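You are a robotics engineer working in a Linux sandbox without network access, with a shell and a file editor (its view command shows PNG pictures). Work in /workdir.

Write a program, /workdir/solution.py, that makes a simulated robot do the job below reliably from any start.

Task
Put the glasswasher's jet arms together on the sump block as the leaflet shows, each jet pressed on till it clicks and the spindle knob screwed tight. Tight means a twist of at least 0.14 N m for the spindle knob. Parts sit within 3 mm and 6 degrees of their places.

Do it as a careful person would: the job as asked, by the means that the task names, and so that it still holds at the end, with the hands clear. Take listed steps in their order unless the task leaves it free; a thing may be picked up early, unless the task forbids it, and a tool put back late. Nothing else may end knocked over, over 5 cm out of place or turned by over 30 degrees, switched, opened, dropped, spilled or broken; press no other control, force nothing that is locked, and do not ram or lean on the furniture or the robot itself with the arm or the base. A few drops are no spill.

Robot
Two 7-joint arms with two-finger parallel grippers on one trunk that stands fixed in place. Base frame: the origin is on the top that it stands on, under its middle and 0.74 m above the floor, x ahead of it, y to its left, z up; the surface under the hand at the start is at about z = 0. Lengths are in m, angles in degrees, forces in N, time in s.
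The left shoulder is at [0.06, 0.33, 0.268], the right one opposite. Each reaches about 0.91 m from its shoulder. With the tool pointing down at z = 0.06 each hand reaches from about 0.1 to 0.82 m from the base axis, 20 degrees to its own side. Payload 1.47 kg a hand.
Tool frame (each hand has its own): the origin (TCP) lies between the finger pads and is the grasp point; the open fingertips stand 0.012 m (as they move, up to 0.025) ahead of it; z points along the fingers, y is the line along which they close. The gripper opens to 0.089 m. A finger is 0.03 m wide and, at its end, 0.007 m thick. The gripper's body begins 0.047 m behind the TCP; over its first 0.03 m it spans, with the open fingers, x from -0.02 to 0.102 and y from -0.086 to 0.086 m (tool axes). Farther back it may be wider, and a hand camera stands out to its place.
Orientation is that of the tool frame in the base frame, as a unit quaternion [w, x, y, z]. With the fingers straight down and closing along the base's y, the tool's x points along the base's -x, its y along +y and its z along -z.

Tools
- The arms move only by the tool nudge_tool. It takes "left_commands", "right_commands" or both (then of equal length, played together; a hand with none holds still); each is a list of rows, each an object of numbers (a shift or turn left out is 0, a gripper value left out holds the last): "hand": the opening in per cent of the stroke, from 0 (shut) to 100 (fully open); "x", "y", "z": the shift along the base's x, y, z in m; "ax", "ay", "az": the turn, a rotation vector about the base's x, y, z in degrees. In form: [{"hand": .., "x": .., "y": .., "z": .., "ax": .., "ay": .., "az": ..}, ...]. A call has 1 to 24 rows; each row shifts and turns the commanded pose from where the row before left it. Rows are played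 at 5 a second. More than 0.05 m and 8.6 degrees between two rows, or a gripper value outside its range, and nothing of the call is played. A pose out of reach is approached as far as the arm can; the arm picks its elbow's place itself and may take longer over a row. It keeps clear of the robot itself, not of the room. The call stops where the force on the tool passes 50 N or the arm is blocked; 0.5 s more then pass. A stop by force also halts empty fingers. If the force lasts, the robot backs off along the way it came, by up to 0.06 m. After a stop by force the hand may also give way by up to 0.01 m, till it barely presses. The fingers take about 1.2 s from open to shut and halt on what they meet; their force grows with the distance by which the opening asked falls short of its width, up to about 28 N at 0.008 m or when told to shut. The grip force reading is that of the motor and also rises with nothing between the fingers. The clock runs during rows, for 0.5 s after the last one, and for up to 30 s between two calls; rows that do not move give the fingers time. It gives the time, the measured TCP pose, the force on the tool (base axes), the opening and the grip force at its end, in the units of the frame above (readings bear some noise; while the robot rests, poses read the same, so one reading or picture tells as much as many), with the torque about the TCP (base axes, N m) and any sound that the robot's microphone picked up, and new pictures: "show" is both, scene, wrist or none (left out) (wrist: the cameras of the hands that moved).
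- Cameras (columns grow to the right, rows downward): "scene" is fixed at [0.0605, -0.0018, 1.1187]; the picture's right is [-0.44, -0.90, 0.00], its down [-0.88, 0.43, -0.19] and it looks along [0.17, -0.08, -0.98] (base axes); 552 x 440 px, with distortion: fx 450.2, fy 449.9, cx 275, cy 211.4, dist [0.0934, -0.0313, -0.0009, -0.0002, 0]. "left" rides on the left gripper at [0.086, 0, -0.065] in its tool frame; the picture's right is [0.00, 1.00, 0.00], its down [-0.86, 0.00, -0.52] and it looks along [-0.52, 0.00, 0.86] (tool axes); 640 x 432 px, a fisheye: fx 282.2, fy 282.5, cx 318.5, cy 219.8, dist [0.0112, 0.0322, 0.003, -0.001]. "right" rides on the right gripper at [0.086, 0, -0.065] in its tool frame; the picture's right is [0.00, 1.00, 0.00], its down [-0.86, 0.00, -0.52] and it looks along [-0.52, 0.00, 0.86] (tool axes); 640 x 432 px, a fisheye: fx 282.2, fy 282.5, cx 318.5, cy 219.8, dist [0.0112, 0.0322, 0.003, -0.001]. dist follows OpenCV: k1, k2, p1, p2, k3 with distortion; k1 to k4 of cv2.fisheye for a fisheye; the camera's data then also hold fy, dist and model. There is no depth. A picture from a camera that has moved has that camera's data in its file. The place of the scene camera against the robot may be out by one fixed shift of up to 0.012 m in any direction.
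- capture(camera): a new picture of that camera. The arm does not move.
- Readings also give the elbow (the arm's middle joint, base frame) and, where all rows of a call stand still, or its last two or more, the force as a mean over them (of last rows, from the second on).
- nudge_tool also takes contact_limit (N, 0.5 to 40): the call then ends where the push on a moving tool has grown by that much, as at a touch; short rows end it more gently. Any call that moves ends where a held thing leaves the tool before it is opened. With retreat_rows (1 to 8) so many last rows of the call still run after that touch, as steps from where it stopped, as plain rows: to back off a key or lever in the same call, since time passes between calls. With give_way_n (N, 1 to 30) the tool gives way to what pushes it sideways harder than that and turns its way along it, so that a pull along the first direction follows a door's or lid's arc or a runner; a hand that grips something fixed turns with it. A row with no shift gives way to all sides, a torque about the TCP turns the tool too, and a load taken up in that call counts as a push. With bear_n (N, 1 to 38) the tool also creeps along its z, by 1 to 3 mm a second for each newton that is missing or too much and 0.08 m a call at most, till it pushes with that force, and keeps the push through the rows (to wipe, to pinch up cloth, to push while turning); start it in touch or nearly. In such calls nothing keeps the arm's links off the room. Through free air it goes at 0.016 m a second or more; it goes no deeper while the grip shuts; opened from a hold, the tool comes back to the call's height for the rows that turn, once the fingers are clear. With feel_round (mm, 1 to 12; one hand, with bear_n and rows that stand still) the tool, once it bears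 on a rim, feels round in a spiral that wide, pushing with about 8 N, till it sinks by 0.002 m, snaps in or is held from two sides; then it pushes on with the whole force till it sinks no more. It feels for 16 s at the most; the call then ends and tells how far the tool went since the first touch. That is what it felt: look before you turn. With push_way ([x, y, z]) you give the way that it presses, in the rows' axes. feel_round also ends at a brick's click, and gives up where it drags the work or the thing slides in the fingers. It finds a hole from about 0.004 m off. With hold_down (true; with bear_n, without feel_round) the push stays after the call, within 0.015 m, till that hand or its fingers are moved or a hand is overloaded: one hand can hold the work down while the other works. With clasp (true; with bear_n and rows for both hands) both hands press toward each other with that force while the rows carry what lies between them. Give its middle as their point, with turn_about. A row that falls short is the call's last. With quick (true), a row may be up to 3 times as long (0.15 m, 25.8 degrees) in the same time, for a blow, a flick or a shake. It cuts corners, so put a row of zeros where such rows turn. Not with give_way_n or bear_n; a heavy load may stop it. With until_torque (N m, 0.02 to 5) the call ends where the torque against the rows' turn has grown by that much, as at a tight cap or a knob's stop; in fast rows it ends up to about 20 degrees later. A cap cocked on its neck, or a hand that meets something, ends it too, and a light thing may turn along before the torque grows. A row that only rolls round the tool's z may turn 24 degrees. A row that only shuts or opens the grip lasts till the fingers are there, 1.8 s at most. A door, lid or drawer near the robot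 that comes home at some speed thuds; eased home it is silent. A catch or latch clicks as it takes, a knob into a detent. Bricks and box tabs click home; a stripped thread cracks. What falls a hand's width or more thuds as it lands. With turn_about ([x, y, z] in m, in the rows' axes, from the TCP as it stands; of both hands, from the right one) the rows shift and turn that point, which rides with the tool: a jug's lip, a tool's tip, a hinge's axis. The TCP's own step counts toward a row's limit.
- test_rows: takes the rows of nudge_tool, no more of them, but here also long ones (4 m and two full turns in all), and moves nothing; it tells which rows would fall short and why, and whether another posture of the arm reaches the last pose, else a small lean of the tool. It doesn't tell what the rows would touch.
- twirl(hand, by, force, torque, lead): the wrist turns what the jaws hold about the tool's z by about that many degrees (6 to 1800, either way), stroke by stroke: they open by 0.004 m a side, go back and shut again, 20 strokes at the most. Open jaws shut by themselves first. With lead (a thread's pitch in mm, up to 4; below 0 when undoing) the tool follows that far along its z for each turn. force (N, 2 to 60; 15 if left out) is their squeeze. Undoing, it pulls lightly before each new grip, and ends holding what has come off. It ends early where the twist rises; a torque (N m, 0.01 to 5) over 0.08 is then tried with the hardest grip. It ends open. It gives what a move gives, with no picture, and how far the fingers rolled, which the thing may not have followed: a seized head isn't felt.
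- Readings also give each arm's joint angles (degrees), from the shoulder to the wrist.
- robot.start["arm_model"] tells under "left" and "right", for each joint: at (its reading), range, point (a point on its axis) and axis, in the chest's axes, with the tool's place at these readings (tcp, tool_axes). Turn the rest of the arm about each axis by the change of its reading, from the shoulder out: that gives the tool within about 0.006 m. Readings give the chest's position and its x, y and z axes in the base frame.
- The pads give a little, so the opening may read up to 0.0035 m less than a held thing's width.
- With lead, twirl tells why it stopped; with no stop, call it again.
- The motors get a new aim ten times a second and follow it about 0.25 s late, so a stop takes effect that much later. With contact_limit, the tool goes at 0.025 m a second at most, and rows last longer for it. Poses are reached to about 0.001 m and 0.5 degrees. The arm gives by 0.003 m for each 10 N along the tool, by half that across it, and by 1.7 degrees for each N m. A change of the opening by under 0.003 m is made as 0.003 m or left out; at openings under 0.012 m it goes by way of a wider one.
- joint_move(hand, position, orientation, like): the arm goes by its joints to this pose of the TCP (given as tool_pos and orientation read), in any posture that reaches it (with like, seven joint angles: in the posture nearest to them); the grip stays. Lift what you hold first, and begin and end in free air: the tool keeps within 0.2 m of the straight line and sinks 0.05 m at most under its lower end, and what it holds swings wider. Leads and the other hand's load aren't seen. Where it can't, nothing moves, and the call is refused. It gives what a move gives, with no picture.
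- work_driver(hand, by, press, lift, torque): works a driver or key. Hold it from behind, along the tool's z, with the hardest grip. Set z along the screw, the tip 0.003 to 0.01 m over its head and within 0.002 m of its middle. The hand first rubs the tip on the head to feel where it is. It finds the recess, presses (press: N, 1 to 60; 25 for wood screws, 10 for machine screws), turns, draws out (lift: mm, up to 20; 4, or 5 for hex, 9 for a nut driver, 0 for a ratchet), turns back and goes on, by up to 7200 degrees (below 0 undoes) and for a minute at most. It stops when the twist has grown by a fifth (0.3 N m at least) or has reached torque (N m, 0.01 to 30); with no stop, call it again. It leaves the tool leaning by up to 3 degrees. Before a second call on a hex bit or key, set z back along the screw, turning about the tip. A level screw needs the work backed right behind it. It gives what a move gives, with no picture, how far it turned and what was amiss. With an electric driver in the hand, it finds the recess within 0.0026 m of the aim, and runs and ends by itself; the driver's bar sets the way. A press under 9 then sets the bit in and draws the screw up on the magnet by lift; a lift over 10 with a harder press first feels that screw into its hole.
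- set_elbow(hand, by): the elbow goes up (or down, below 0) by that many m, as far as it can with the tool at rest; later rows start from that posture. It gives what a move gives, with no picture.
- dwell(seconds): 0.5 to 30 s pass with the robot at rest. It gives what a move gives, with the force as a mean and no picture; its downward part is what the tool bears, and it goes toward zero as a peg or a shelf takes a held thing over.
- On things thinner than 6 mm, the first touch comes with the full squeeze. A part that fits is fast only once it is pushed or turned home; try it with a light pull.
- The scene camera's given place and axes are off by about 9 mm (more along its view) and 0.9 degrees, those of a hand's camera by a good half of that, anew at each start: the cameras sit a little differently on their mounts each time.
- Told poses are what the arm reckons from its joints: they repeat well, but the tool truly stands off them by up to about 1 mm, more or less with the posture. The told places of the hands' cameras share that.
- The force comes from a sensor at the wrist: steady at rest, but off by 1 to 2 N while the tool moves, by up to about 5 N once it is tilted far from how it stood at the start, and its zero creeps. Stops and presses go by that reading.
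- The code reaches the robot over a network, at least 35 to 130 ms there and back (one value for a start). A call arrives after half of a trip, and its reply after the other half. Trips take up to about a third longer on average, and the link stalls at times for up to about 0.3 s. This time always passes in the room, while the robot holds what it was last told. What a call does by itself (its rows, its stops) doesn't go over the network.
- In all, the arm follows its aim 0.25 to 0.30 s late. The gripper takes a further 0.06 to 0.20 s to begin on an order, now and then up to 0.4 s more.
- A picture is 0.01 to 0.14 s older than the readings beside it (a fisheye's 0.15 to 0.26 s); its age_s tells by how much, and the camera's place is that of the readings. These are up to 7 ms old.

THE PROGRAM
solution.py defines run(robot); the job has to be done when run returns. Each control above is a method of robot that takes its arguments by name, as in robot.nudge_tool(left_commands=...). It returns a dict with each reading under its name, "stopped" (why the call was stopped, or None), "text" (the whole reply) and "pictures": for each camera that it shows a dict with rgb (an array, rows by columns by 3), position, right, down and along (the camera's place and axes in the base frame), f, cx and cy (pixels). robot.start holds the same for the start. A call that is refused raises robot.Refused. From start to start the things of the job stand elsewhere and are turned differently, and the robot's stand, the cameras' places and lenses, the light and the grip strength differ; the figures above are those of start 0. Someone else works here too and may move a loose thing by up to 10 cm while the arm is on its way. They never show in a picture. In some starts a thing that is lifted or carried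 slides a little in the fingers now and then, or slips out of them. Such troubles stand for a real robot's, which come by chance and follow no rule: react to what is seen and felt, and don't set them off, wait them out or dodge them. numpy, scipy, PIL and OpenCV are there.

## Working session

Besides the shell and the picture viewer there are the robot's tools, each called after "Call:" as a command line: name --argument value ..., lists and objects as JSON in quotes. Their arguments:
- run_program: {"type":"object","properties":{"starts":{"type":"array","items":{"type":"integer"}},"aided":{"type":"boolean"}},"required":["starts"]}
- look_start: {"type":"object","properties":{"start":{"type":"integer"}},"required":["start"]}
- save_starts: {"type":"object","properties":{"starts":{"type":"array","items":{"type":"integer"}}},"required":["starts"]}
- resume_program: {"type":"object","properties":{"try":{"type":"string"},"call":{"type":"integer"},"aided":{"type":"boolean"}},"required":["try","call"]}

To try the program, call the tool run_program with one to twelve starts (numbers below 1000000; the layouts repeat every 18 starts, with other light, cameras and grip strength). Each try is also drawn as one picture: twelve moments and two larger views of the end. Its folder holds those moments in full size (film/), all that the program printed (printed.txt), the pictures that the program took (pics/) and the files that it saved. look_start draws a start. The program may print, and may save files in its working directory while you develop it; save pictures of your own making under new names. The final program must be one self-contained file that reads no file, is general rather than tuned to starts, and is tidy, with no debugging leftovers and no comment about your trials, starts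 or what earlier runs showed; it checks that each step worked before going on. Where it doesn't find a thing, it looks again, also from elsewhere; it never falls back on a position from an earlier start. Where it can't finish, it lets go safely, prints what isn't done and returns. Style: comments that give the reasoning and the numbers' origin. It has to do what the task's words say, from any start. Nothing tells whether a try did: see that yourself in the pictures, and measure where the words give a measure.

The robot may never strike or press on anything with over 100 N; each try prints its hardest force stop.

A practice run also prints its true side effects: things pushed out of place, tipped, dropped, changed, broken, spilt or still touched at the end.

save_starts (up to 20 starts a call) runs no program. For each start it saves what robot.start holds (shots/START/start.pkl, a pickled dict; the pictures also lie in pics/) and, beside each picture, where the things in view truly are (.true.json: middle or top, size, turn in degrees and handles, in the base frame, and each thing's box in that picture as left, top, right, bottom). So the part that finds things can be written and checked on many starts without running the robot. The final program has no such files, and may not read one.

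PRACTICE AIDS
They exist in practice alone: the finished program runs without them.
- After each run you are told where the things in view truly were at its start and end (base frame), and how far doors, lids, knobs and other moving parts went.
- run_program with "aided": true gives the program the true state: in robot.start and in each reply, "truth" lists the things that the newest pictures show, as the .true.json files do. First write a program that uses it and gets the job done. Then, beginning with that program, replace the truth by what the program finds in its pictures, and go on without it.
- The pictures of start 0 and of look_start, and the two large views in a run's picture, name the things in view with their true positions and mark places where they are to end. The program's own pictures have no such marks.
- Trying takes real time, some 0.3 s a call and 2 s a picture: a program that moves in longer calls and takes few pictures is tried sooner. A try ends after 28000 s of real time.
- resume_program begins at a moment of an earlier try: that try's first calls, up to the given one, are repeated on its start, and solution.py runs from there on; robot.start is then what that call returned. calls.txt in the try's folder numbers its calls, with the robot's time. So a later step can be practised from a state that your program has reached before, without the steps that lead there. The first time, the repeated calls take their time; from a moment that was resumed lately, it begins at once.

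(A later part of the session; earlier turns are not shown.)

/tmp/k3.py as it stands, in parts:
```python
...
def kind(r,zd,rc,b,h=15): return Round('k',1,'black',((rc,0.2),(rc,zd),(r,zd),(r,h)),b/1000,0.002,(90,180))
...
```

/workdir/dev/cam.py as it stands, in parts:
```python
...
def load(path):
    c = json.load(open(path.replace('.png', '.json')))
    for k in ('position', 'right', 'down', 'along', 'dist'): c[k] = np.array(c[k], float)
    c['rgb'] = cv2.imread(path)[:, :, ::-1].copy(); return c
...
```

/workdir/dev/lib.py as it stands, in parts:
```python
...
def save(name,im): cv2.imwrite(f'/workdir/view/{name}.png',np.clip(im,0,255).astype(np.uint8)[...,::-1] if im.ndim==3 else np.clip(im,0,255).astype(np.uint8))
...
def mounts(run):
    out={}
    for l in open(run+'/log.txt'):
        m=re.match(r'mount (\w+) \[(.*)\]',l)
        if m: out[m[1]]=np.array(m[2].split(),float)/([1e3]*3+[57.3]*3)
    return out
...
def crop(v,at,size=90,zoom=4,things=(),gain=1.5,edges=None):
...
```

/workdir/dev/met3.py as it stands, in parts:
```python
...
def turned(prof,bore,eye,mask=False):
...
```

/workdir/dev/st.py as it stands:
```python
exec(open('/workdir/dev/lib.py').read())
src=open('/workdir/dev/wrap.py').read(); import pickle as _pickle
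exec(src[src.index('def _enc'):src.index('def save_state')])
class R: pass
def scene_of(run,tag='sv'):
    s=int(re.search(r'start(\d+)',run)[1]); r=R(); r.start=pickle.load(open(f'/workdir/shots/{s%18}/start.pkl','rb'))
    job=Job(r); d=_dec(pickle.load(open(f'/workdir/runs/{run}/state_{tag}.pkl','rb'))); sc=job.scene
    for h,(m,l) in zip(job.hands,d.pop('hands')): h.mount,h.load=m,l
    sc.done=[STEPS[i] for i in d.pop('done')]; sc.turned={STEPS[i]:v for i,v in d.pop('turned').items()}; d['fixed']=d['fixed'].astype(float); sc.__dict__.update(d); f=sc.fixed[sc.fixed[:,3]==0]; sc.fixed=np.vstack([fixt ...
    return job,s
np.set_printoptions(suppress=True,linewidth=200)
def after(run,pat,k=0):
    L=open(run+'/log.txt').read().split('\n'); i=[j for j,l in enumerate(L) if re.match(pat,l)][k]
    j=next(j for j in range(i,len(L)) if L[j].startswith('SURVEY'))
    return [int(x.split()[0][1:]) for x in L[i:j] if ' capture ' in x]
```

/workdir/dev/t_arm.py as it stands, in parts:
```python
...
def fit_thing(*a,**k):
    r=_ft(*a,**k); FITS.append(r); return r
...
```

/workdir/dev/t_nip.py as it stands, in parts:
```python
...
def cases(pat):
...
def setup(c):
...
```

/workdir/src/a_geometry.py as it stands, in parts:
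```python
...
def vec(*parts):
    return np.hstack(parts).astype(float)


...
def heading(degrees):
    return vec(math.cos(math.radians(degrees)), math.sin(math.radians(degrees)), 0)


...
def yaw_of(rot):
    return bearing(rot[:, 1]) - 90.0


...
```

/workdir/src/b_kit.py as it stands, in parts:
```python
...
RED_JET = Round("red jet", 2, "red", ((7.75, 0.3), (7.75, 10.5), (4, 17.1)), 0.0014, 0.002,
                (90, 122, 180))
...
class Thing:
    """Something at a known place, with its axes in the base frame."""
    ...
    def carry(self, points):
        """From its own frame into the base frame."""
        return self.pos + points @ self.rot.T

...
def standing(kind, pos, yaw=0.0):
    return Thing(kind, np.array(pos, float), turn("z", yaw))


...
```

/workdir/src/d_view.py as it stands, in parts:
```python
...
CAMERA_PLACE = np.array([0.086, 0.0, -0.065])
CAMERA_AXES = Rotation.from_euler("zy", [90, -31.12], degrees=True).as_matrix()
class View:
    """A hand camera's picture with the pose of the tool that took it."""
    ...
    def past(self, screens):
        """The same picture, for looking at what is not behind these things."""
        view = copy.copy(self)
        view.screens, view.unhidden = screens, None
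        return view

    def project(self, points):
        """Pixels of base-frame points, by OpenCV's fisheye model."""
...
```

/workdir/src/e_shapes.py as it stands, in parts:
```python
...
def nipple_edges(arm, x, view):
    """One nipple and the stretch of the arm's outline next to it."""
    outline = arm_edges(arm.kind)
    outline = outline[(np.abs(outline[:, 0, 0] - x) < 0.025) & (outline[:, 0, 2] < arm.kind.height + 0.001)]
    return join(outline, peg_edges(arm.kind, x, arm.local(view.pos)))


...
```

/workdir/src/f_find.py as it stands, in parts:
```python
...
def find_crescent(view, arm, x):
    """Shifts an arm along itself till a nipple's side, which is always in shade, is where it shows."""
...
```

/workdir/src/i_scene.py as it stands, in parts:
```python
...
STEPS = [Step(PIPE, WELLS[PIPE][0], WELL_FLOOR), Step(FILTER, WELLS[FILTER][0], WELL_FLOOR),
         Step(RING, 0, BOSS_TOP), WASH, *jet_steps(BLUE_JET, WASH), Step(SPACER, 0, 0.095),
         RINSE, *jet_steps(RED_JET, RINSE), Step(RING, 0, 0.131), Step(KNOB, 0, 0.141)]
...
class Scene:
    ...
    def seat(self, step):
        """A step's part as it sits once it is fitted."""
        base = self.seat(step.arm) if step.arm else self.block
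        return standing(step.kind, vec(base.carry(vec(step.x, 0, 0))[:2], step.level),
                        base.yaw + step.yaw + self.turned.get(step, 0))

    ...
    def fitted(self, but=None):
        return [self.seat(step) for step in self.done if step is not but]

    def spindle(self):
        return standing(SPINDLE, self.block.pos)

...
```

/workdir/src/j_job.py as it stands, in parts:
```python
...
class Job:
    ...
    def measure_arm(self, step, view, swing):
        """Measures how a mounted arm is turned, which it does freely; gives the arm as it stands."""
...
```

```bash
cd /workdir && grep -n 'class View' -A75 src/d_view.py | head -130; cat dev/lib.py; ls dev | tr '\n' ' '
```

```text
8:class View:
9-    """A hand camera's picture with the pose of the tool that took it."""
10-
11-    def __init__(self, picture, tool_pos, tool_rot, width, mount):
12-        self.lens = {key: picture[key] for key in ("f", "fy", "cx", "cy", "dist")}
13-        self.rgb = cv2.GaussianBlur(picture["rgb"].astype(np.float32), (0, 0), 0.6)
14-        self.tool_pos, self.tool_rot, self.width = tool_pos, tool_rot, width
15-        self.screens = []       # things that hide what is behind them
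16-        self.colours = self.unhidden = None
17-        self.set_mount(mount)
18-
19-    def set_mount(self, mount):
20-        """`mount` is the camera's shift (m) and turn (rad) off its nominal place, in its axes."""
21-        self.pos = self.from_tool(CAMERA_PLACE + CAMERA_AXES @ mount[:3])
22-        self.rot = self.tool_rot @ CAMERA_AXES @ Rotation.from_rotvec(mount[3:6]).as_matrix()
23-
24-    def from_tool(self, points):
25-        return self.tool_pos + points @ self.tool_rot.T
26-
27-    def past(self, screens):
28-        """The same picture, for looking at what is not behind these things."""
29-        view = copy.copy(self)
30-        view.screens, view.unhidden = screens, None
31-        return view
32-
33-    def project(self, points):
34-        """Pixels of base-frame points, by OpenCV's fisheye model."""
35-        x, y, z = np.moveaxis((points - self.pos) @ self.rot, -1, 0)
36-        radius = np.maximum(np.hypot(x, y), 1e-9)
37-        angle = np.minimum(np.arctan2(radius, z), 1.6)
38-        scale = angle * np.polyval([*self.lens["dist"][::-1], 1.0], angle * angle) / radius
39-        return np.stack([self.lens["cx"] + self.lens["f"] * x * scale,
40-                         self.lens["cy"] + self.lens["fy"] * y * scale], -1)
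41-
42-    def ray(self, pixels):
43-        """The directions in the base frame in which pixels look."""
44-        offset = (pixels - (self.lens["cx"], self.lens["cy"])) / (self.lens["f"], self.lens["fy"])
45-        bent = angle = np.linalg.norm(offset, axis=-1, keepdims=True)
46-        for _ in range(8):
47-            angle = bent / np.polyval([*self.lens["dist"][::-1], 1.0], angle * angle)
48-        return np.concatenate([unit(offset) * np.sin(angle), np.cos(angle)], -1) @ self.rot.T
49-
50-    def in_frame(self, pixels):
51-        """Within the picture and its image circle, whose rim is black from about 325 px on."""
52-        rows, columns = self.rgb.shape[:2]
53-        u, v = pixels[..., 0], pixels[..., 1]
54-        return ((u > 3) & (u < columns - 4) & (v > 3) & (v < rows - 4)
55-                & (np.hypot(u - self.lens["cx"], v - self.lens["cy"]) < 315))
56-
57-    def hidden(self, points, margin=0.001):
58-        """Which points lie behind the hand's own fingers or body, or behind a screen."""
59-        tool = Thing("hand", self.tool_pos, self.tool_rot)
60-        boxes = [(tool, vec(x0, y0, -0.15), vec(x1, y1, z))
61-                 for x0, x1, y0, y1, z in gripper_boxes(self.width)[:11]]
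62-        behind = np.zeros(points.shape[:-1], bool)
63-        for frame, low, high in boxes + [(thing, *thing.bounds()) for thing in self.screens]:
64-            eye = frame.local(self.pos)
65-            way = frame.local(points) - eye
66-            way = np.where(np.abs(way) < 1e-9, 1e-9, way)
67-            first, second = (low - margin - eye) / way, (high + margin - eye) / way
68-            enter, leave = np.minimum(first, second).max(-1), np.maximum(first, second).min(-1)
69-            behind |= (enter < leave) & (enter < 1) & (leave > 0)
70-        return behind
71-
72-    def sees(self, points):
73-        return self.in_frame(self.project(points)) & ~self.hidden(points)
74-
75-    def open_pixels(self):
76-        """1 where the picture shows the room, 0 where it shows the hand, a screen or nothing."""
77-        if self.unhidden is None:
78-            rows, columns = self.rgb.shape[:2]
79-            pixels = np.dstack(np.meshgrid(np.arange(1.5, columns, 4), np.arange(1.5, rows, 4)))
80-            free = self.in_frame(pixels) & ~self.hidden(self.pos + self.ray(pixels), 0.002)
81-            self.unhidden = cv2.resize(free.astype(np.float32), (columns, rows))
82-        return self.unhidden
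83-
import glob,pickle,time,json,sys
for f in sorted(glob.glob('/workdir/src/*.py')): exec(compile(open(f).read(),f,'exec'))
def mk(r,h,mount=np.zeros(6)):
    q=r[h+'_orientation']; return View(r['pictures'][h],np.array(r[h+'_tool_pos']),Rotation.from_quat([*q[1:],q[0]]).as_matrix(),r[h+'_width'],mount)
def survey_views(run,verbose=False):
    out=[]
    for h in ('left','right'):
        vs=[mk(pickle.load(open(f,'rb')),h) for f in sorted(glob.glob(f'{run}/snap*_{h}_sv.pkl'))]
        m,q=calibrate(vs)
        if verbose: print(run,h,np.round(m*([1e3]*3+[57.3]*3),2),round(q,2))
        for v in vs: v.set_mount(m)
        out+=vs
    return out
def truth(start):
    seen={}
    for c in ['scene','left','right']:
        for th in json.load(open(f'/workdir/shots/{start%18}/pics/000_{c}.true.json'))['things']: seen[(th['name'],tuple(th['centre']))]=th
    return list(seen.values())
def save(name,im): cv2.imwrite(f'/workdir/view/{name}.png',np.clip(im,0,255).astype(np.uint8)[...,::-1] if im.ndim==3 else np.clip(im,0,255).astype(np.uint8))
import re
def mounts(run):
    out={}
    for l in open(run+'/log.txt'):
        m=re.match(r'mount (\w+) \[(.*)\]',l)
        if m: out[m[1]]=np.array(m[2].split(),float)/([1e3]*3+[57.3]*3)
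    return out
def snap(run,n,mrun=None):
    f=glob.glob(f'{run}/snap_{n:03d}_*.pkl')[0]; h='left' if 'left' in f.split('/')[-1] else 'right'
    r=pickle.load(open(f,'rb')); v=mk(r,h,mounts(mrun or run)[h]); v.truth=r.get('truth'); v.raw=r['pictures'][h]['rgb']; return v
def crop(v,at,size=90,zoom=4,things=(),gain=1.5,edges=None):
    u,w=v.project(np.array(at,float)).astype(int); pad=cv2.copyMakeBorder(v.raw,300,300,300,300,cv2.BORDER_CONSTANT)
    sx,sy=(size,size) if np.isscalar(size) else size
    im=pad[w+300-sy:w+300+sy,u+300-sx:u+300+sx].astype(np.float32)
    im=(255*np.clip(im*gain/255,0,1)**0.8).astype(np.uint8); im=cv2.resize(im,None,fx=zoom,fy=zoom,interpolation=cv2.INTER_CUBIC)
    for t in things:
        e=t.carry((edges or edges_of)(t,v))[:,0]; e=e[v.sees(e)]
        for p in v.project(e): cv2.circle(im,(int(((p[0]-u+sx+0.5)*zoom-0.5)*4),int(((p[1]-w+sy+0.5)*zoom-0.5)*4)),4,(255,0,255),-1,cv2.LINE_AA,2)
    return im
_blob.py _stop.py arms.py ba.pkl ba.py base.py blob.py build.sh cam.py case.sh dr.sh drops.py e1.py e2.py e3.py e4.py ed.py end.py final_v1.py fing.py hovers.py kin.py lg.sh lib.py loads.py met.py met2.py met3.py mounts.pkl peek.py presses.py replay.py seg.sh slides.py st.py t.py t_again.py t_arm.py t_base.py t_base2.py t_black.py t_black2.py t_c.py t_c2.py t_c3.py t_c9a.py t_c9b.py t_c9c.py t_c9d.py t_c9e.py t_c9f.py t_c9g.py t_drops.py t_dry.py t_fa.py t_face.py t_map.py t_nat.py t_nip.py t_plan.py t_riv.py t_seated.py t_slide.py t_sq.py t_survey.py t_sv.py t_tmp.py t_yaw.py tr.sh wrap.py wrap2.py x1.py x10.py x11.py x12.py x13.py x14.py x15.py x16.py x17.py x2.py x3.py x4.py x5.py x6.py x7.py x8.py x9.py 
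```

```bash
cd /workdir && cat dev/t_nip.py; cat >> dev/lib.py <<'E'
def pic(run,name,mount,width):
    """A view from a try's own pics folder."""
    j=json.load(open(f'{run}/pics/{name}.json')); j['rgb']=cv2.imread(f'{run}/pics/{name}.png')[...,::-1].copy()
    cam=np.array([j['right'],j['down'],j['along']]).T; rot=Rotation.from_matrix(cam@CAMERA_AXES.T).as_matrix()
    v=View(j,np.array(j['position'])-rot@CAMERA_PLACE,rot,width,mount); v.raw=j['rgb']; return v
E
cat > dev/t_n158.py <<'E'
exec(open('/workdir/dev/st.py').read())
job,s=scene_of('057_start158','12'); sc=job.scene; hand=job.hands[1]; step=STEPS[13]
v=pic('runs/056_start158','550_right',hand.mount,0.0156)
print(v.tool_pos, sc.block.pos)
ims=[]
for dx in (0,-0.0005,-0.001,0.001):
    sc.turned[step.arm]=0.0
    sc.block.pos=vec(0.325+dx,-0.1675,0)
    held=Thing(RED_JET,v.tool_pos+vec(0.0034,0,-0.0272),v.tool_rot@np.diag([-1,1,-1.]))
    view=v.past([held])
    a0=job.measure_arm(step.arm,view,3); a1=find_crescent(view,a0,step.x)
    near,worth=fit_thing([view.past(view.screens+sc.fitted(step.arm)+[sc.spindle()])],a1,(0.0005,0.001,0,0,0,0),axes=a1.rot,edges=lambda t,w:nipple_edges(t,step.x,w))
    print([ (a.carry(vec(step.x,0,a.kind.height))*1e3).round(1) for a in (sc.seat(step.arm),a0,a1,near)],worth)
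    if dx==0:
        at=a0.carry(vec(step.x,0,a0.kind.height))
        ims=[crop(v,at,40,8,t,gain=1,edges=lambda t,w:nipple_edges(t,step.x,w)) for t in ([],[a0],[near])]
save('n158',np.hstack(ims))
E
python dev/t_n158.py
```

```text
exec(open('/workdir/dev/lib.py').read())
def arr(s): return np.array(s.split(),float)
def cases(pat):
    out=[]
    for run in sorted(glob.glob('/workdir/runs/'+pat)):
        n=None; seen={}
        for l in open(run+'/log.txt'):
            m=re.match(r'  #(\d+) capture',l)
            if m: n=int(m[1])
            if l.startswith('STEP') and l.split()[1].isdigit(): k=int(l.split()[1])
            m=re.match(r'FIT (\w+) (.*?) d\[(.*?)\] r\[(.*?)\] at \[(.*?)\] yaw (\S+) worth (\S+)',l)
            if m:
                seen[m[1]]=dict(d=arr(m[3])/1e3,r=arr(m[4]),at=arr(m[5])/1e3,yaw=float(m[6]),w=float(m[7]))
                if m[1]=='find_nipple': out.append(dict(run=run,n=n,k=k,**seen))
    return out
def setup(c):
    v=snap(c['run'],c['n']); st=STEPS[c['k']]; tr=v.truth['things'] if isinstance(v.truth,dict) else v.truth
    a=c['measure_arm']; yaw=a['yaw']-a['r'][2]; seat=standing(st.arm.kind,a['at']-turn('z',yaw)@a['d'],yaw)
    jet=standing(st.kind,c['check_load']['at'],c['check_load']['yaw'])
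    tj=min((t for t in tr if t['name']==st.kind.name),key=lambda t:np.linalg.norm(np.array(t['centre'])-jet.pos))
    ta=[t for t in tr if t['name']==st.arm.kind.name][0]
    way=heading(a['yaw']); tilt=math.radians(tj['tilt'])*0.0087*np.sign(st.x) if '018' not in c['run'] else 0
    true_along=(np.array(ta['centre'])-np.array(tj['centre']))@way+tilt   # hub minus jet's foot
    return v,st,seat,jet,way,true_along,ta,tj
if sys.argv[0].endswith('t_nip.py'):
    rows=[]
    for c in cases('018*')+cases('02[01]*'):
        try: v,st,seat,jet,way,ta_,ta,tj=setup(c)
        except Exception as e: continue
        if abs(tj['centre'][2]-0.009-jet.pos[2])>0.002 or ta['centre'][2]<0.08: continue
        look=np.sign(heading(yaw_of(v.tool_rot))@way)
        e=lambda p:1e3*((p-jet.pos)@way-ta_)*look
        rows.append((int(c['run'][-2:]),c['k'],look*np.sign(st.x),e(seat.pos),e(c['measure_arm']['at']),e(c['find_nipple']['at']),c['find_nipple']['w'],ta['tilt']))
    r=np.array(rows); pickle.dump(r,open('/tmp/nip.pkl','wb'))
    for name,sel in (('blue in',(r[:,1]<10)&(r[:,2]<0)),('blue out',(r[:,1]<10)&(r[:,2]>0)),('red in',(r[:,1]>10)&(r[:,2]<0)),('red out',(r[:,1]>10)&(r[:,2]>0))):
        print(name,sel.sum(),'mean',r[sel,3:6].mean(0).round(1),'sd',r[sel,3:6].std(0).round(1),'bad',(np.abs(r[sel,5])>1.6).sum(),'tilts',np.unique(r[sel,7],return_counts=True))
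    print(r[np.abs(r[:,5])>1.6].round(1))
[ 0.21163127 -0.16497889  0.1807307 ] [ 0.32499502 -0.16751706  0.        ]
[array([ 225. , -166.1,  130.8]), array([ 225.2, -166.4,  130.8]), array([ 221.4, -166.4,  130.8]), array([ 221.3, -166.2,  130.8])] 0.45454545454545453
[array([ 224.5, -166.1,  130.8]), array([ 225.2, -166.4,  130.8]), array([ 221.4, -166.4,  130.8]), array([ 221.3, -166.2,  130.8])] 0.4805194805194805
[array([ 224. , -166.1,  130.8]), array([ 225.2, -166.4,  130.8]), array([ 221.4, -166.4,  130.8]), array([ 221.3, -166.2,  130.8])] 0.4805194805194805
[array([ 226. , -166.1,  130.8]), array([ 225.2, -166.4,  130.8]), array([ 221.5, -166.3,  130.8]), array([ 221.3, -166.2,  130.8])] 0.4675324675324675
```

View /workdir/view/n158.png

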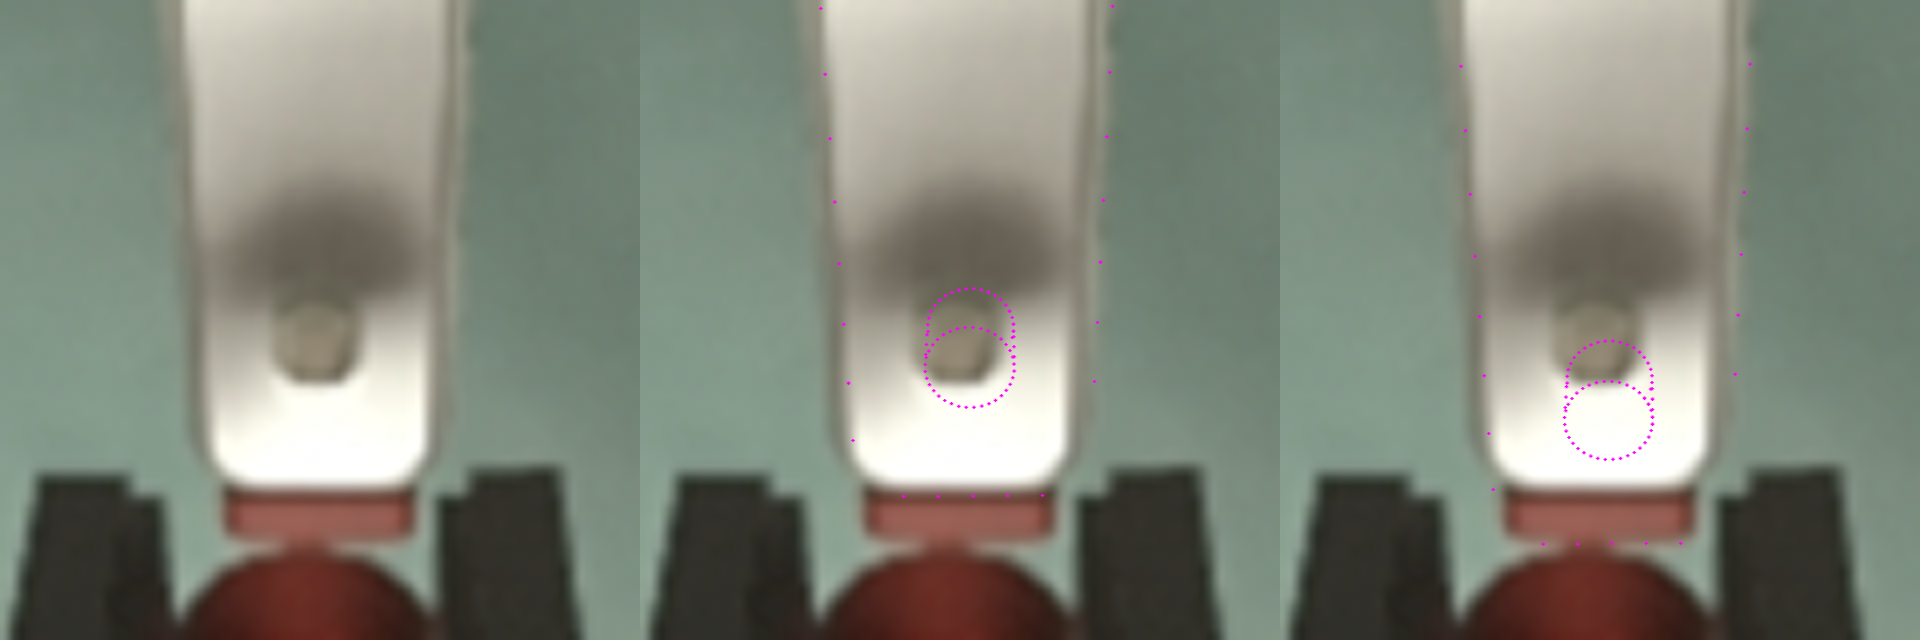

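```bash
cd /workdir && for r in runs/0[2-5]*; do [ -f $r/log.txt ] && n=$(grep -c 'FIT find_nipple' $r/log.txt) && [ $n -gt 0 ] && echo ${r:5:3} $n $(ls $r/snap* 2>/dev/null | wc -l); done | awk '{a[$1]+=$2; b[$1]+=$3} END{for(k in a) print k, a[k], b[k]}' | sort | tr '\n' ';'; echo; grep -n 'def seat' -A28 src/i_scene.py; grep -n 'def tilt' -A12 src/i_scene.py; grep -n 'def tool_pose' -A10 src/*.py; sed -n '/^def fit_edges/,/^def best_guess/p' src/d_view.py; df -h /workdir | tail -1
```

```text
020 12 55;021 7 47;024 8 118;029 4 111;030 81 1252;032 72 824;036 78 785;050 65 684;057 19 198;
72:    def seat(self, step):
73-        """A step's part as it sits once it is fitted."""
74-        base = self.seat(step.arm) if step.arm else self.block
75-        return standing(step.kind, vec(base.carry(vec(step.x, 0, 0))[:2], step.level),
76-                        base.yaw + step.yaw + self.turned.get(step, 0))
77-
78-    def tilt(self, step):
79-        """How a part has to be tilted to go on straight: a jet, like its arm under the push."""
80-        play = math.copysign(step.arm.kind.play, step.x) if step.arm else 0
81-        return Rotation.from_rotvec(play * self.seat(step).rot[:, 1], degrees=True).as_matrix()
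82-
83-    def note_yaw(self, yaw):
84-        """A picture may take the block's base plate for its top and be a degree out; the median is not."""
85-        self.yaws.append(self.yaws[0] + wrap(yaw - self.yaws[0]))
86-        self.block.rot = turn("z", np.median(self.yaws))
87-
88-    def fitted(self, but=None):
89-        return [self.seat(step) for step in self.done if step is not but]
90-
91-    def spindle(self):
92-        return standing(SPINDLE, self.block.pos)
93-
94-    def needed(self, kind):
95-        return kind.count - sum(step.kind is kind for step in self.done)
96-
97-    def missing(self):
98-        return [kind for kind in (WASH_ARM, RINSE_ARM) + ROUND_KINDS
99-                if len(self.parts(kind)) < self.needed(kind)]
100-
78:    def tilt(self, step):
79-        """How a part has to be tilted to go on straight: a jet, like its arm under the push."""
80-        play = math.copysign(step.arm.kind.play, step.x) if step.arm else 0
81-        return Rotation.from_rotvec(play * self.seat(step).rot[:, 1], degrees=True).as_matrix()
82-
83-    def note_yaw(self, yaw):
84-        """A picture may take the block's base plate for its top and be a degree out; the median is not."""
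85-        self.yaws.append(self.yaws[0] + wrap(yaw - self.yaws[0]))
86-        self.block.rot = turn("z", np.median(self.yaws))
87-
88-    def fitted(self, but=None):
89-        return [self.seat(step) for step in self.done if step is not but]
90-
src/h_room.py:237:def tool_pose(load, pos, yaw, tilt=np.eye(3)):
src/h_room.py-238-    """Where the tool has to stand for its load to stand at a place, upright or so tilted."""
src/h_room.py-239-    rot = tilt @ turn("z", yaw) @ load.rot.T
src/h_room.py-240-    return pos - rot @ load.pos, rot
src/h_room.py-241-
src/h_room.py-242-
src/h_room.py-243-def under_fingertips(kind, lean):
src/h_room.py-244-    """A part as it stands to a hand that presses on its top with shut fingers and this lean."""
src/h_room.py-245-    rot = pointing_down(0, lean)
src/h_room.py-246-    # Leaning fingers press with their lower corner; off the part's axis that would make it jam.
src/h_room.py-247-    contact = rot @ vec(0.014 * np.sign(lean), 0, tip_lead(0))
def fit_edges(views, model, start, spread, reaches=(3.0, 1.5, 1.0), occluded=True):
    """Adjusts the parameters of `model(view, parameters)` till its edges lie on the pictures'.

    `spread` tells how far each parameter may be expected to lie from `start`. Gives the
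    parameters, how many edges were found within 0.7 px, and how many were in sight.
    """
    start, spread = np.array(start, float), np.array(spread, float)
    values = start.copy()
    for reach in reaches:
        matches, shown_count = [], 0
        for view in views:
            edges = model(view, values)
            shown = view.sees(edges[:, 0]) if occluded else np.ones(len(edges), bool)
            pixels, normals, found = nearest_edges(view, edges, reach)
            keep = shown & found
            matches.append((view, keep, pixels[keep], normals[keep]))
            shown_count += shown.sum()
        if sum(keep.sum() for _, keep, _, _ in matches) < 2 * len(values) + 4:
            return values, 0, shown_count

        def misses(trial):
            points = [model(view, trial)[keep, 0] for view, keep, _, _ in matches]
            return np.concatenate([((view.project(at) - pixels) * normals).sum(1) for at, (
                view, _, pixels, normals) in zip(points, matches)])

        def cost(steps):
            # A good edge is found to about 0.2 px, which sets the weight of the expectation.
            return np.r_[misses(start + steps * spread), 0.2 * steps / np.hypot(1, steps / 3) ** 0.5]

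        steps = least_squares(cost, (values - start) / spread, loss="cauchy", f_scale=0.25 * reach,
                              max_nfev=12).x
        values = start + steps * spread
    return values, (np.abs(misses(values)) < 0.7).sum(), shown_count


def calibrate(views):
    """Finds how a hand camera really sits on its mount, from the fingers in its pictures.

    The fingers are the one thing whose place in the tool frame is known exactly, and they stand
    just where the camera has to be right. Pictures at several openings fix all six freedoms.
    """
    # The mount may be out by 2 cm, so first try shifts on a grid of 1.5 x 1.5 x 3 mm.
    shifts = np.mgrid[-0.018:0.0181:0.0015, -0.018:0.0181:0.0015, -0.024:0.0241:0.003]
    shifts = shifts.reshape(3, -1).T
    scores = np.zeros(len(shifts))
    for view in views:
        view.set_mount(np.zeros(6))
        edges = view.from_tool(finger_outline(view.width)[::2])
        pixels, normals = across(view, edges[None] - (shifts @ view.rot.T)[:, None, None])
        grey = cv2.GaussianBlur(np.log(view.rgb.mean(2) + 10), (0, 0), 1.5)
        a, b = view.sample(pixels + 3 * normals, grey), view.sample(pixels - 3 * normals, grey)
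        # Fingers are black: an edge counts the more, the darker its dark side is.
        dark = np.minimum(a, b) < np.percentile(grey[grey > math.log(14)], 25)
        scores += (np.minimum(np.abs(a - b), 0.6) * dark).sum(1)

    def model(view, mount):
        view.set_mount(mount)
        return view.from_tool(finger_outline(view.width))

    # The camera's axes are good to about 0.4 degrees (0.007 rad).
    return fit_edges(views, model, vec(shifts[scores.argmax()], 0, 0, 0),
                     [0.003] * 3 + [0.007] * 3, reaches=(5.0, 3.0, 1.5, 1.0), occluded=False)[0]


/dev/vda        252G   16G   67G  19% /
```

```bash
cd /workdir && cat > dev/t_nip2.py <<'E'
exec(open('/workdir/dev/t_nip.py').read().split("if sys.argv[0]")[0])
data=[]
for c in cases('02[0-9]*')+cases('03*')+cases('05[07]*'):
    try: v,st,seat,jet,way,ta_,ta,tj=setup(c)
    except Exception as e: continue
    if abs(tj['centre'][2]-0.009-jet.pos[2])>0.002 or ta['centre'][2]<0.08: continue
    a=c['measure_arm']; a0=standing(st.arm.kind,a['at'],a['yaw'])
    v.unhidden=None; v.truth=None
    u,w=v.project(a0.carry(vec(st.x,0,a0.kind.height))).astype(int)
    data.append(dict(run=c['run'],n=c['n'],k=c['k'],seat=(seat.pos,seat.yaw),a0=(a0.pos,a0.yaw),w0=a['w'],fin=c['find_nipple']['at'],wf=c['find_nipple']['w'],jet=(jet.pos,jet.yaw),hub=jet.pos@way+ta_,tilt=ta['tilt'],
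        hubtrue=np.array(ta['centre'])@way, view=(v.raw,v.lens,v.tool_pos,v.tool_rot,v.width,mounts(c['run'])['left' if glob.glob(f"{c['run']}/snap_{c['n']:03d}_left*") else 'right'])))
pickle.dump(data,open('/tmp/nips.pkl','wb')); print(len(data))
E
python dev/t_nip2.py
cat > dev/t_nip3.py <<'E'
exec(open('/workdir/dev/lib.py').read())
np.set_printoptions(suppress=True,linewidth=200)
data=pickle.load(open('/tmp/nips.pkl','rb'))
def unpack(d):
    raw,lens,p,r,w,m=d['view']; v=View(dict(lens,rgb=raw),p,r,w,m); v.raw=raw; st=STEPS[d['k']]
    a0=standing(st.arm.kind,*d['a0']); jet=standing(st.kind,*d['jet']); way=a0.rot[:,0]
    look=np.sign(heading(yaw_of(v.tool_rot))@way)
    return v.past([jet]),st,a0,jet,way,look,(lambda p:1e3*(p@way-d['hub'])*look)
GROUPS=lambda r:(('blue in',(r[:,0]<10)&(r[:,1]<0)),('blue out',(r[:,0]<10)&(r[:,1]>0)),('red in',(r[:,0]>10)&(r[:,1]<0)),('red out',(r[:,0]>10)&(r[:,1]>0)))
if sys.argv[0].endswith('t_nip3.py'):
    rows=[]
    for d in data:
        v,st,a0,jet,way,look,e=unpack(d); a1=find_crescent(v,a0,st.x)
        rows.append((d['k'],look*np.sign(st.x),e(d['seat'][0]),e(a0.pos),e(a1.pos),e(d['fin']),1e3*(d['seat'][0]@way-d['hubtrue'])*look,d['wf'],d['tilt'],abs(heading(yaw_of(v.tool_rot))@way)))
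    r=np.array(rows)
    for name,sel in GROUPS(r):
        print(name,sel.sum(),'mean',r[sel,2:7].mean(0).round(1),'sd',r[sel,2:7].std(0).round(2),'max',np.abs(r[sel,2:7]-r[sel,2:7].mean(0)).max(0).round(1),'tilts',np.unique(r[sel,8],return_counts=True))
    for i in np.flatnonzero((np.abs(r[:,5])>1.6)|(np.abs(r[:,4]-r[:,2])>2.2)): print(i,data[i]['run'][14:],data[i]['n'],r[i].round(1))
E
python dev/t_nip3.py
```

```text
Traceback (most recent call last):
  File "/workdir/dev/t_nip2.py", line 3, in <module>
    for c in cases('02[0-9]*')+cases('03*')+cases('05[07]*'):
             ~~~~~^^^^^^^^^^^^
  File "<string>", line 7, in cases
FileNotFoundError: [Errno 2] No such file or directory: '/workdir/runs/022_start17/log.txt'
Traceback (most recent call last):
  File "/workdir/dev/t_nip3.py", line 3, in <module>
    data=pickle.load(open('/tmp/nips.pkl','rb'))
                     ~~~~^^^^^^^^^^^^^^^^^^^^^^
FileNotFoundError: [Errno 2] No such file or directory: '/tmp/nips.pkl'
```

```bash
cd /workdir && sed -i "s|        n=None; seen={}|        n=None; seen={}\n        if not glob.glob(run+'/log.txt'): continue|" dev/t_nip.py && python dev/t_nip2.py && python dev/t_nip3.py
```

```text
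336
blue in 83 mean [ 0.9  0.1 -0.2 -0.1  0.6] sd [0.67 0.67 0.42 0.43 0.57] max [2.  2.2 1.1 1.1 1.6] tilts (array([0.]), array([83]))
blue out 169 mean [-0.  -0.2 -0.3 -0.3 -0.1] sd [1.19 0.71 0.71 0.71 1.07] max [4.7 3.8 4.2 4.2 5. ] tilts (array([0.]), array([169]))
red in 41 mean [-0.2 -0.9 -0.3 -0.5 -0.3] sd [0.91 0.83 0.63 0.61 0.7 ] max [2.8 2.4 2.2 1.9 2.7] tilts (array([0.]), array([41]))
red out 43 mean [-0.2  0.1  0.3  0.3 -0.5] sd [0.86 1.14 1.36 1.53 0.76] max [2.1 3.7 5.5 5.6 2.6] tilts (array([0.]), array([43]))
0 020_start57 27 [7.  1.  4.7 1.4 0.1 0.4 4.1 0.8 0.  1. ]
1 020_start57 39 [7.  1.  4.2 1.1 0.3 0.1 4.1 0.7 0.  1. ]
2 020_start57 52 [ 7.   1.   4.2  0.9 -0.1 -0.   4.1  0.7  0.   1. ]
3 020_start57 132 [ 7.   1.   0.5  1.1  1.9  2.5 -0.3  0.4  0.   1. ]
4 020_start57 146 [ 7.   1.  -3.7 -3.5 -4.5 -4.4  0.8  0.8  0.   1. ]
11 021_start57 27 [7.  1.  4.2 0.8 0.1 0.1 4.  0.7 0.  1. ]
12 021_start57 101 [ 8.   1.  -4.7 -1.4 -1.4 -1.4 -5.2  0.   0.   1. ]
13 021_start57 171 [9.  1.  4.7 1.2 0.5 0.3 4.1 0.7 0.  1. ]
14 021_start57 282 [12.  -1.  -2.3 -0.9  0.1 -0.4 -2.   0.8  0.   1. ]
15 021_start57 332 [13.   1.   0.  -1.   2.5 -1.8 -1.9  0.6  0.   1. ]
16 021_start57 342 [13.   1.  -0.8 -3.5 -0.5 -3.4 -2.   0.6  0.   1. ]
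59 030_start73 257 [ 5.  -1.   1.7  1.6 -0.6 -0.6  1.   0.8  0.   1. ]
67 030_start76 308 [ 5.  -1.   2.2  1.6 -0.4 -0.3  1.6  0.8  0.   1. ]
86 030_start79 350 [ 9.  -1.   1.4  0.1 -0.9 -0.6  1.5  0.7  0.   1. ]
145 032_start106 548 [12.  -1.  -3.  -3.3 -0.6 -0.9 -3.   0.8  0.   1. ]
146 032_start106 580 [13.   1.  -2.2 -3.7  0.3  0.1 -3.   0.8  0.   1. ]
188 036_start116 467 [ 7.   1.  -1.1 -1.4 -1.6 -1.7 -0.2  0.6  0.   1. ]
190 036_start116 497 [ 7.   1.  -3.5 -4.  -4.5 -4.5  0.8  0.8  0.   1. ]
235 036_start121 620 [12.  -1.  -1.7 -3.2 -2.4 -2.4  0.   0.7  0.   1. ]
252 036_start123 634 [13.   1.   0.1  0.9  4.9  5.8  0.2  0.5  0.   1. ]
253 036_start123 649 [13.   1.  -1.8 -1.5  2.5  3.   0.2  0.6  0.   1. ]
302 050_start147 539 [13.   1.   0.9  1.7  5.7  5.8  0.2  0.5  0.   1. ]
```

```bash
cd /workdir && cat > dev/t_nip4.py <<'E'
exec(open('/workdir/dev/t_nip3.py').read().split("if sys.argv[0]")[0])
want=sys.argv[1]; ims=[]
for i,d in enumerate(data):
    v,st,a0,jet,way,look,e=unpack(d)
    g=('blue' if d['k']<10 else 'red')+('in' if look*np.sign(st.x)<0 else 'out')
    if g!=want: continue
    true=Thing(a0.kind,a0.pos-way*look*e(a0.pos)/1e3,a0.rot); at=true.carry(vec(st.x,0,true.kind.height+0.003))
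    im=crop(v,at,(18,27),4,gain=1); cv2.putText(im,str(i),(2,12),0,0.45,(255,255,0),1); ims.append(im)
ims=ims[::int(sys.argv[2])][:44]; ims+=[0*ims[0]]*(-len(ims)%11)
save('nips',np.vstack([np.hstack(ims[i:i+11]) for i in range(0,len(ims),11)]))
E
python dev/t_nip4.py redout 1
```

```text
(no output)
```

View /workdir/view/nips.png

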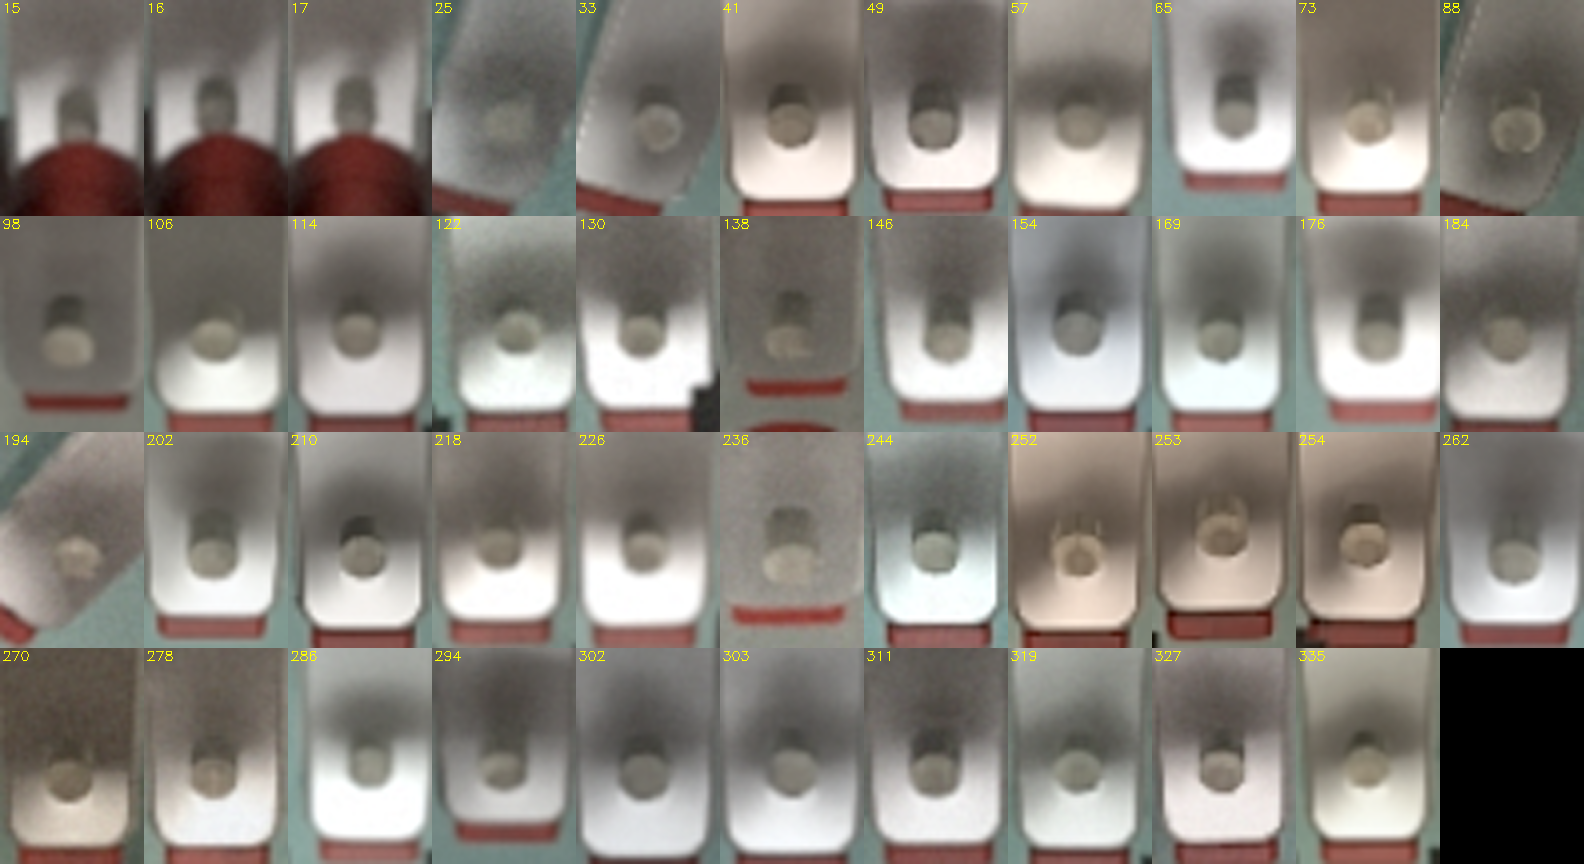

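```bash
cd /workdir && sed -i 's/(18,27),4/(18,int(sys.argv[3])),4/' dev/t_nip4.py && python dev/t_nip4.py redin 1 36 && cp view/nips.png view/nips_a.png && python dev/t_nip4.py blueout 4 27
```

```text
(no output)
```

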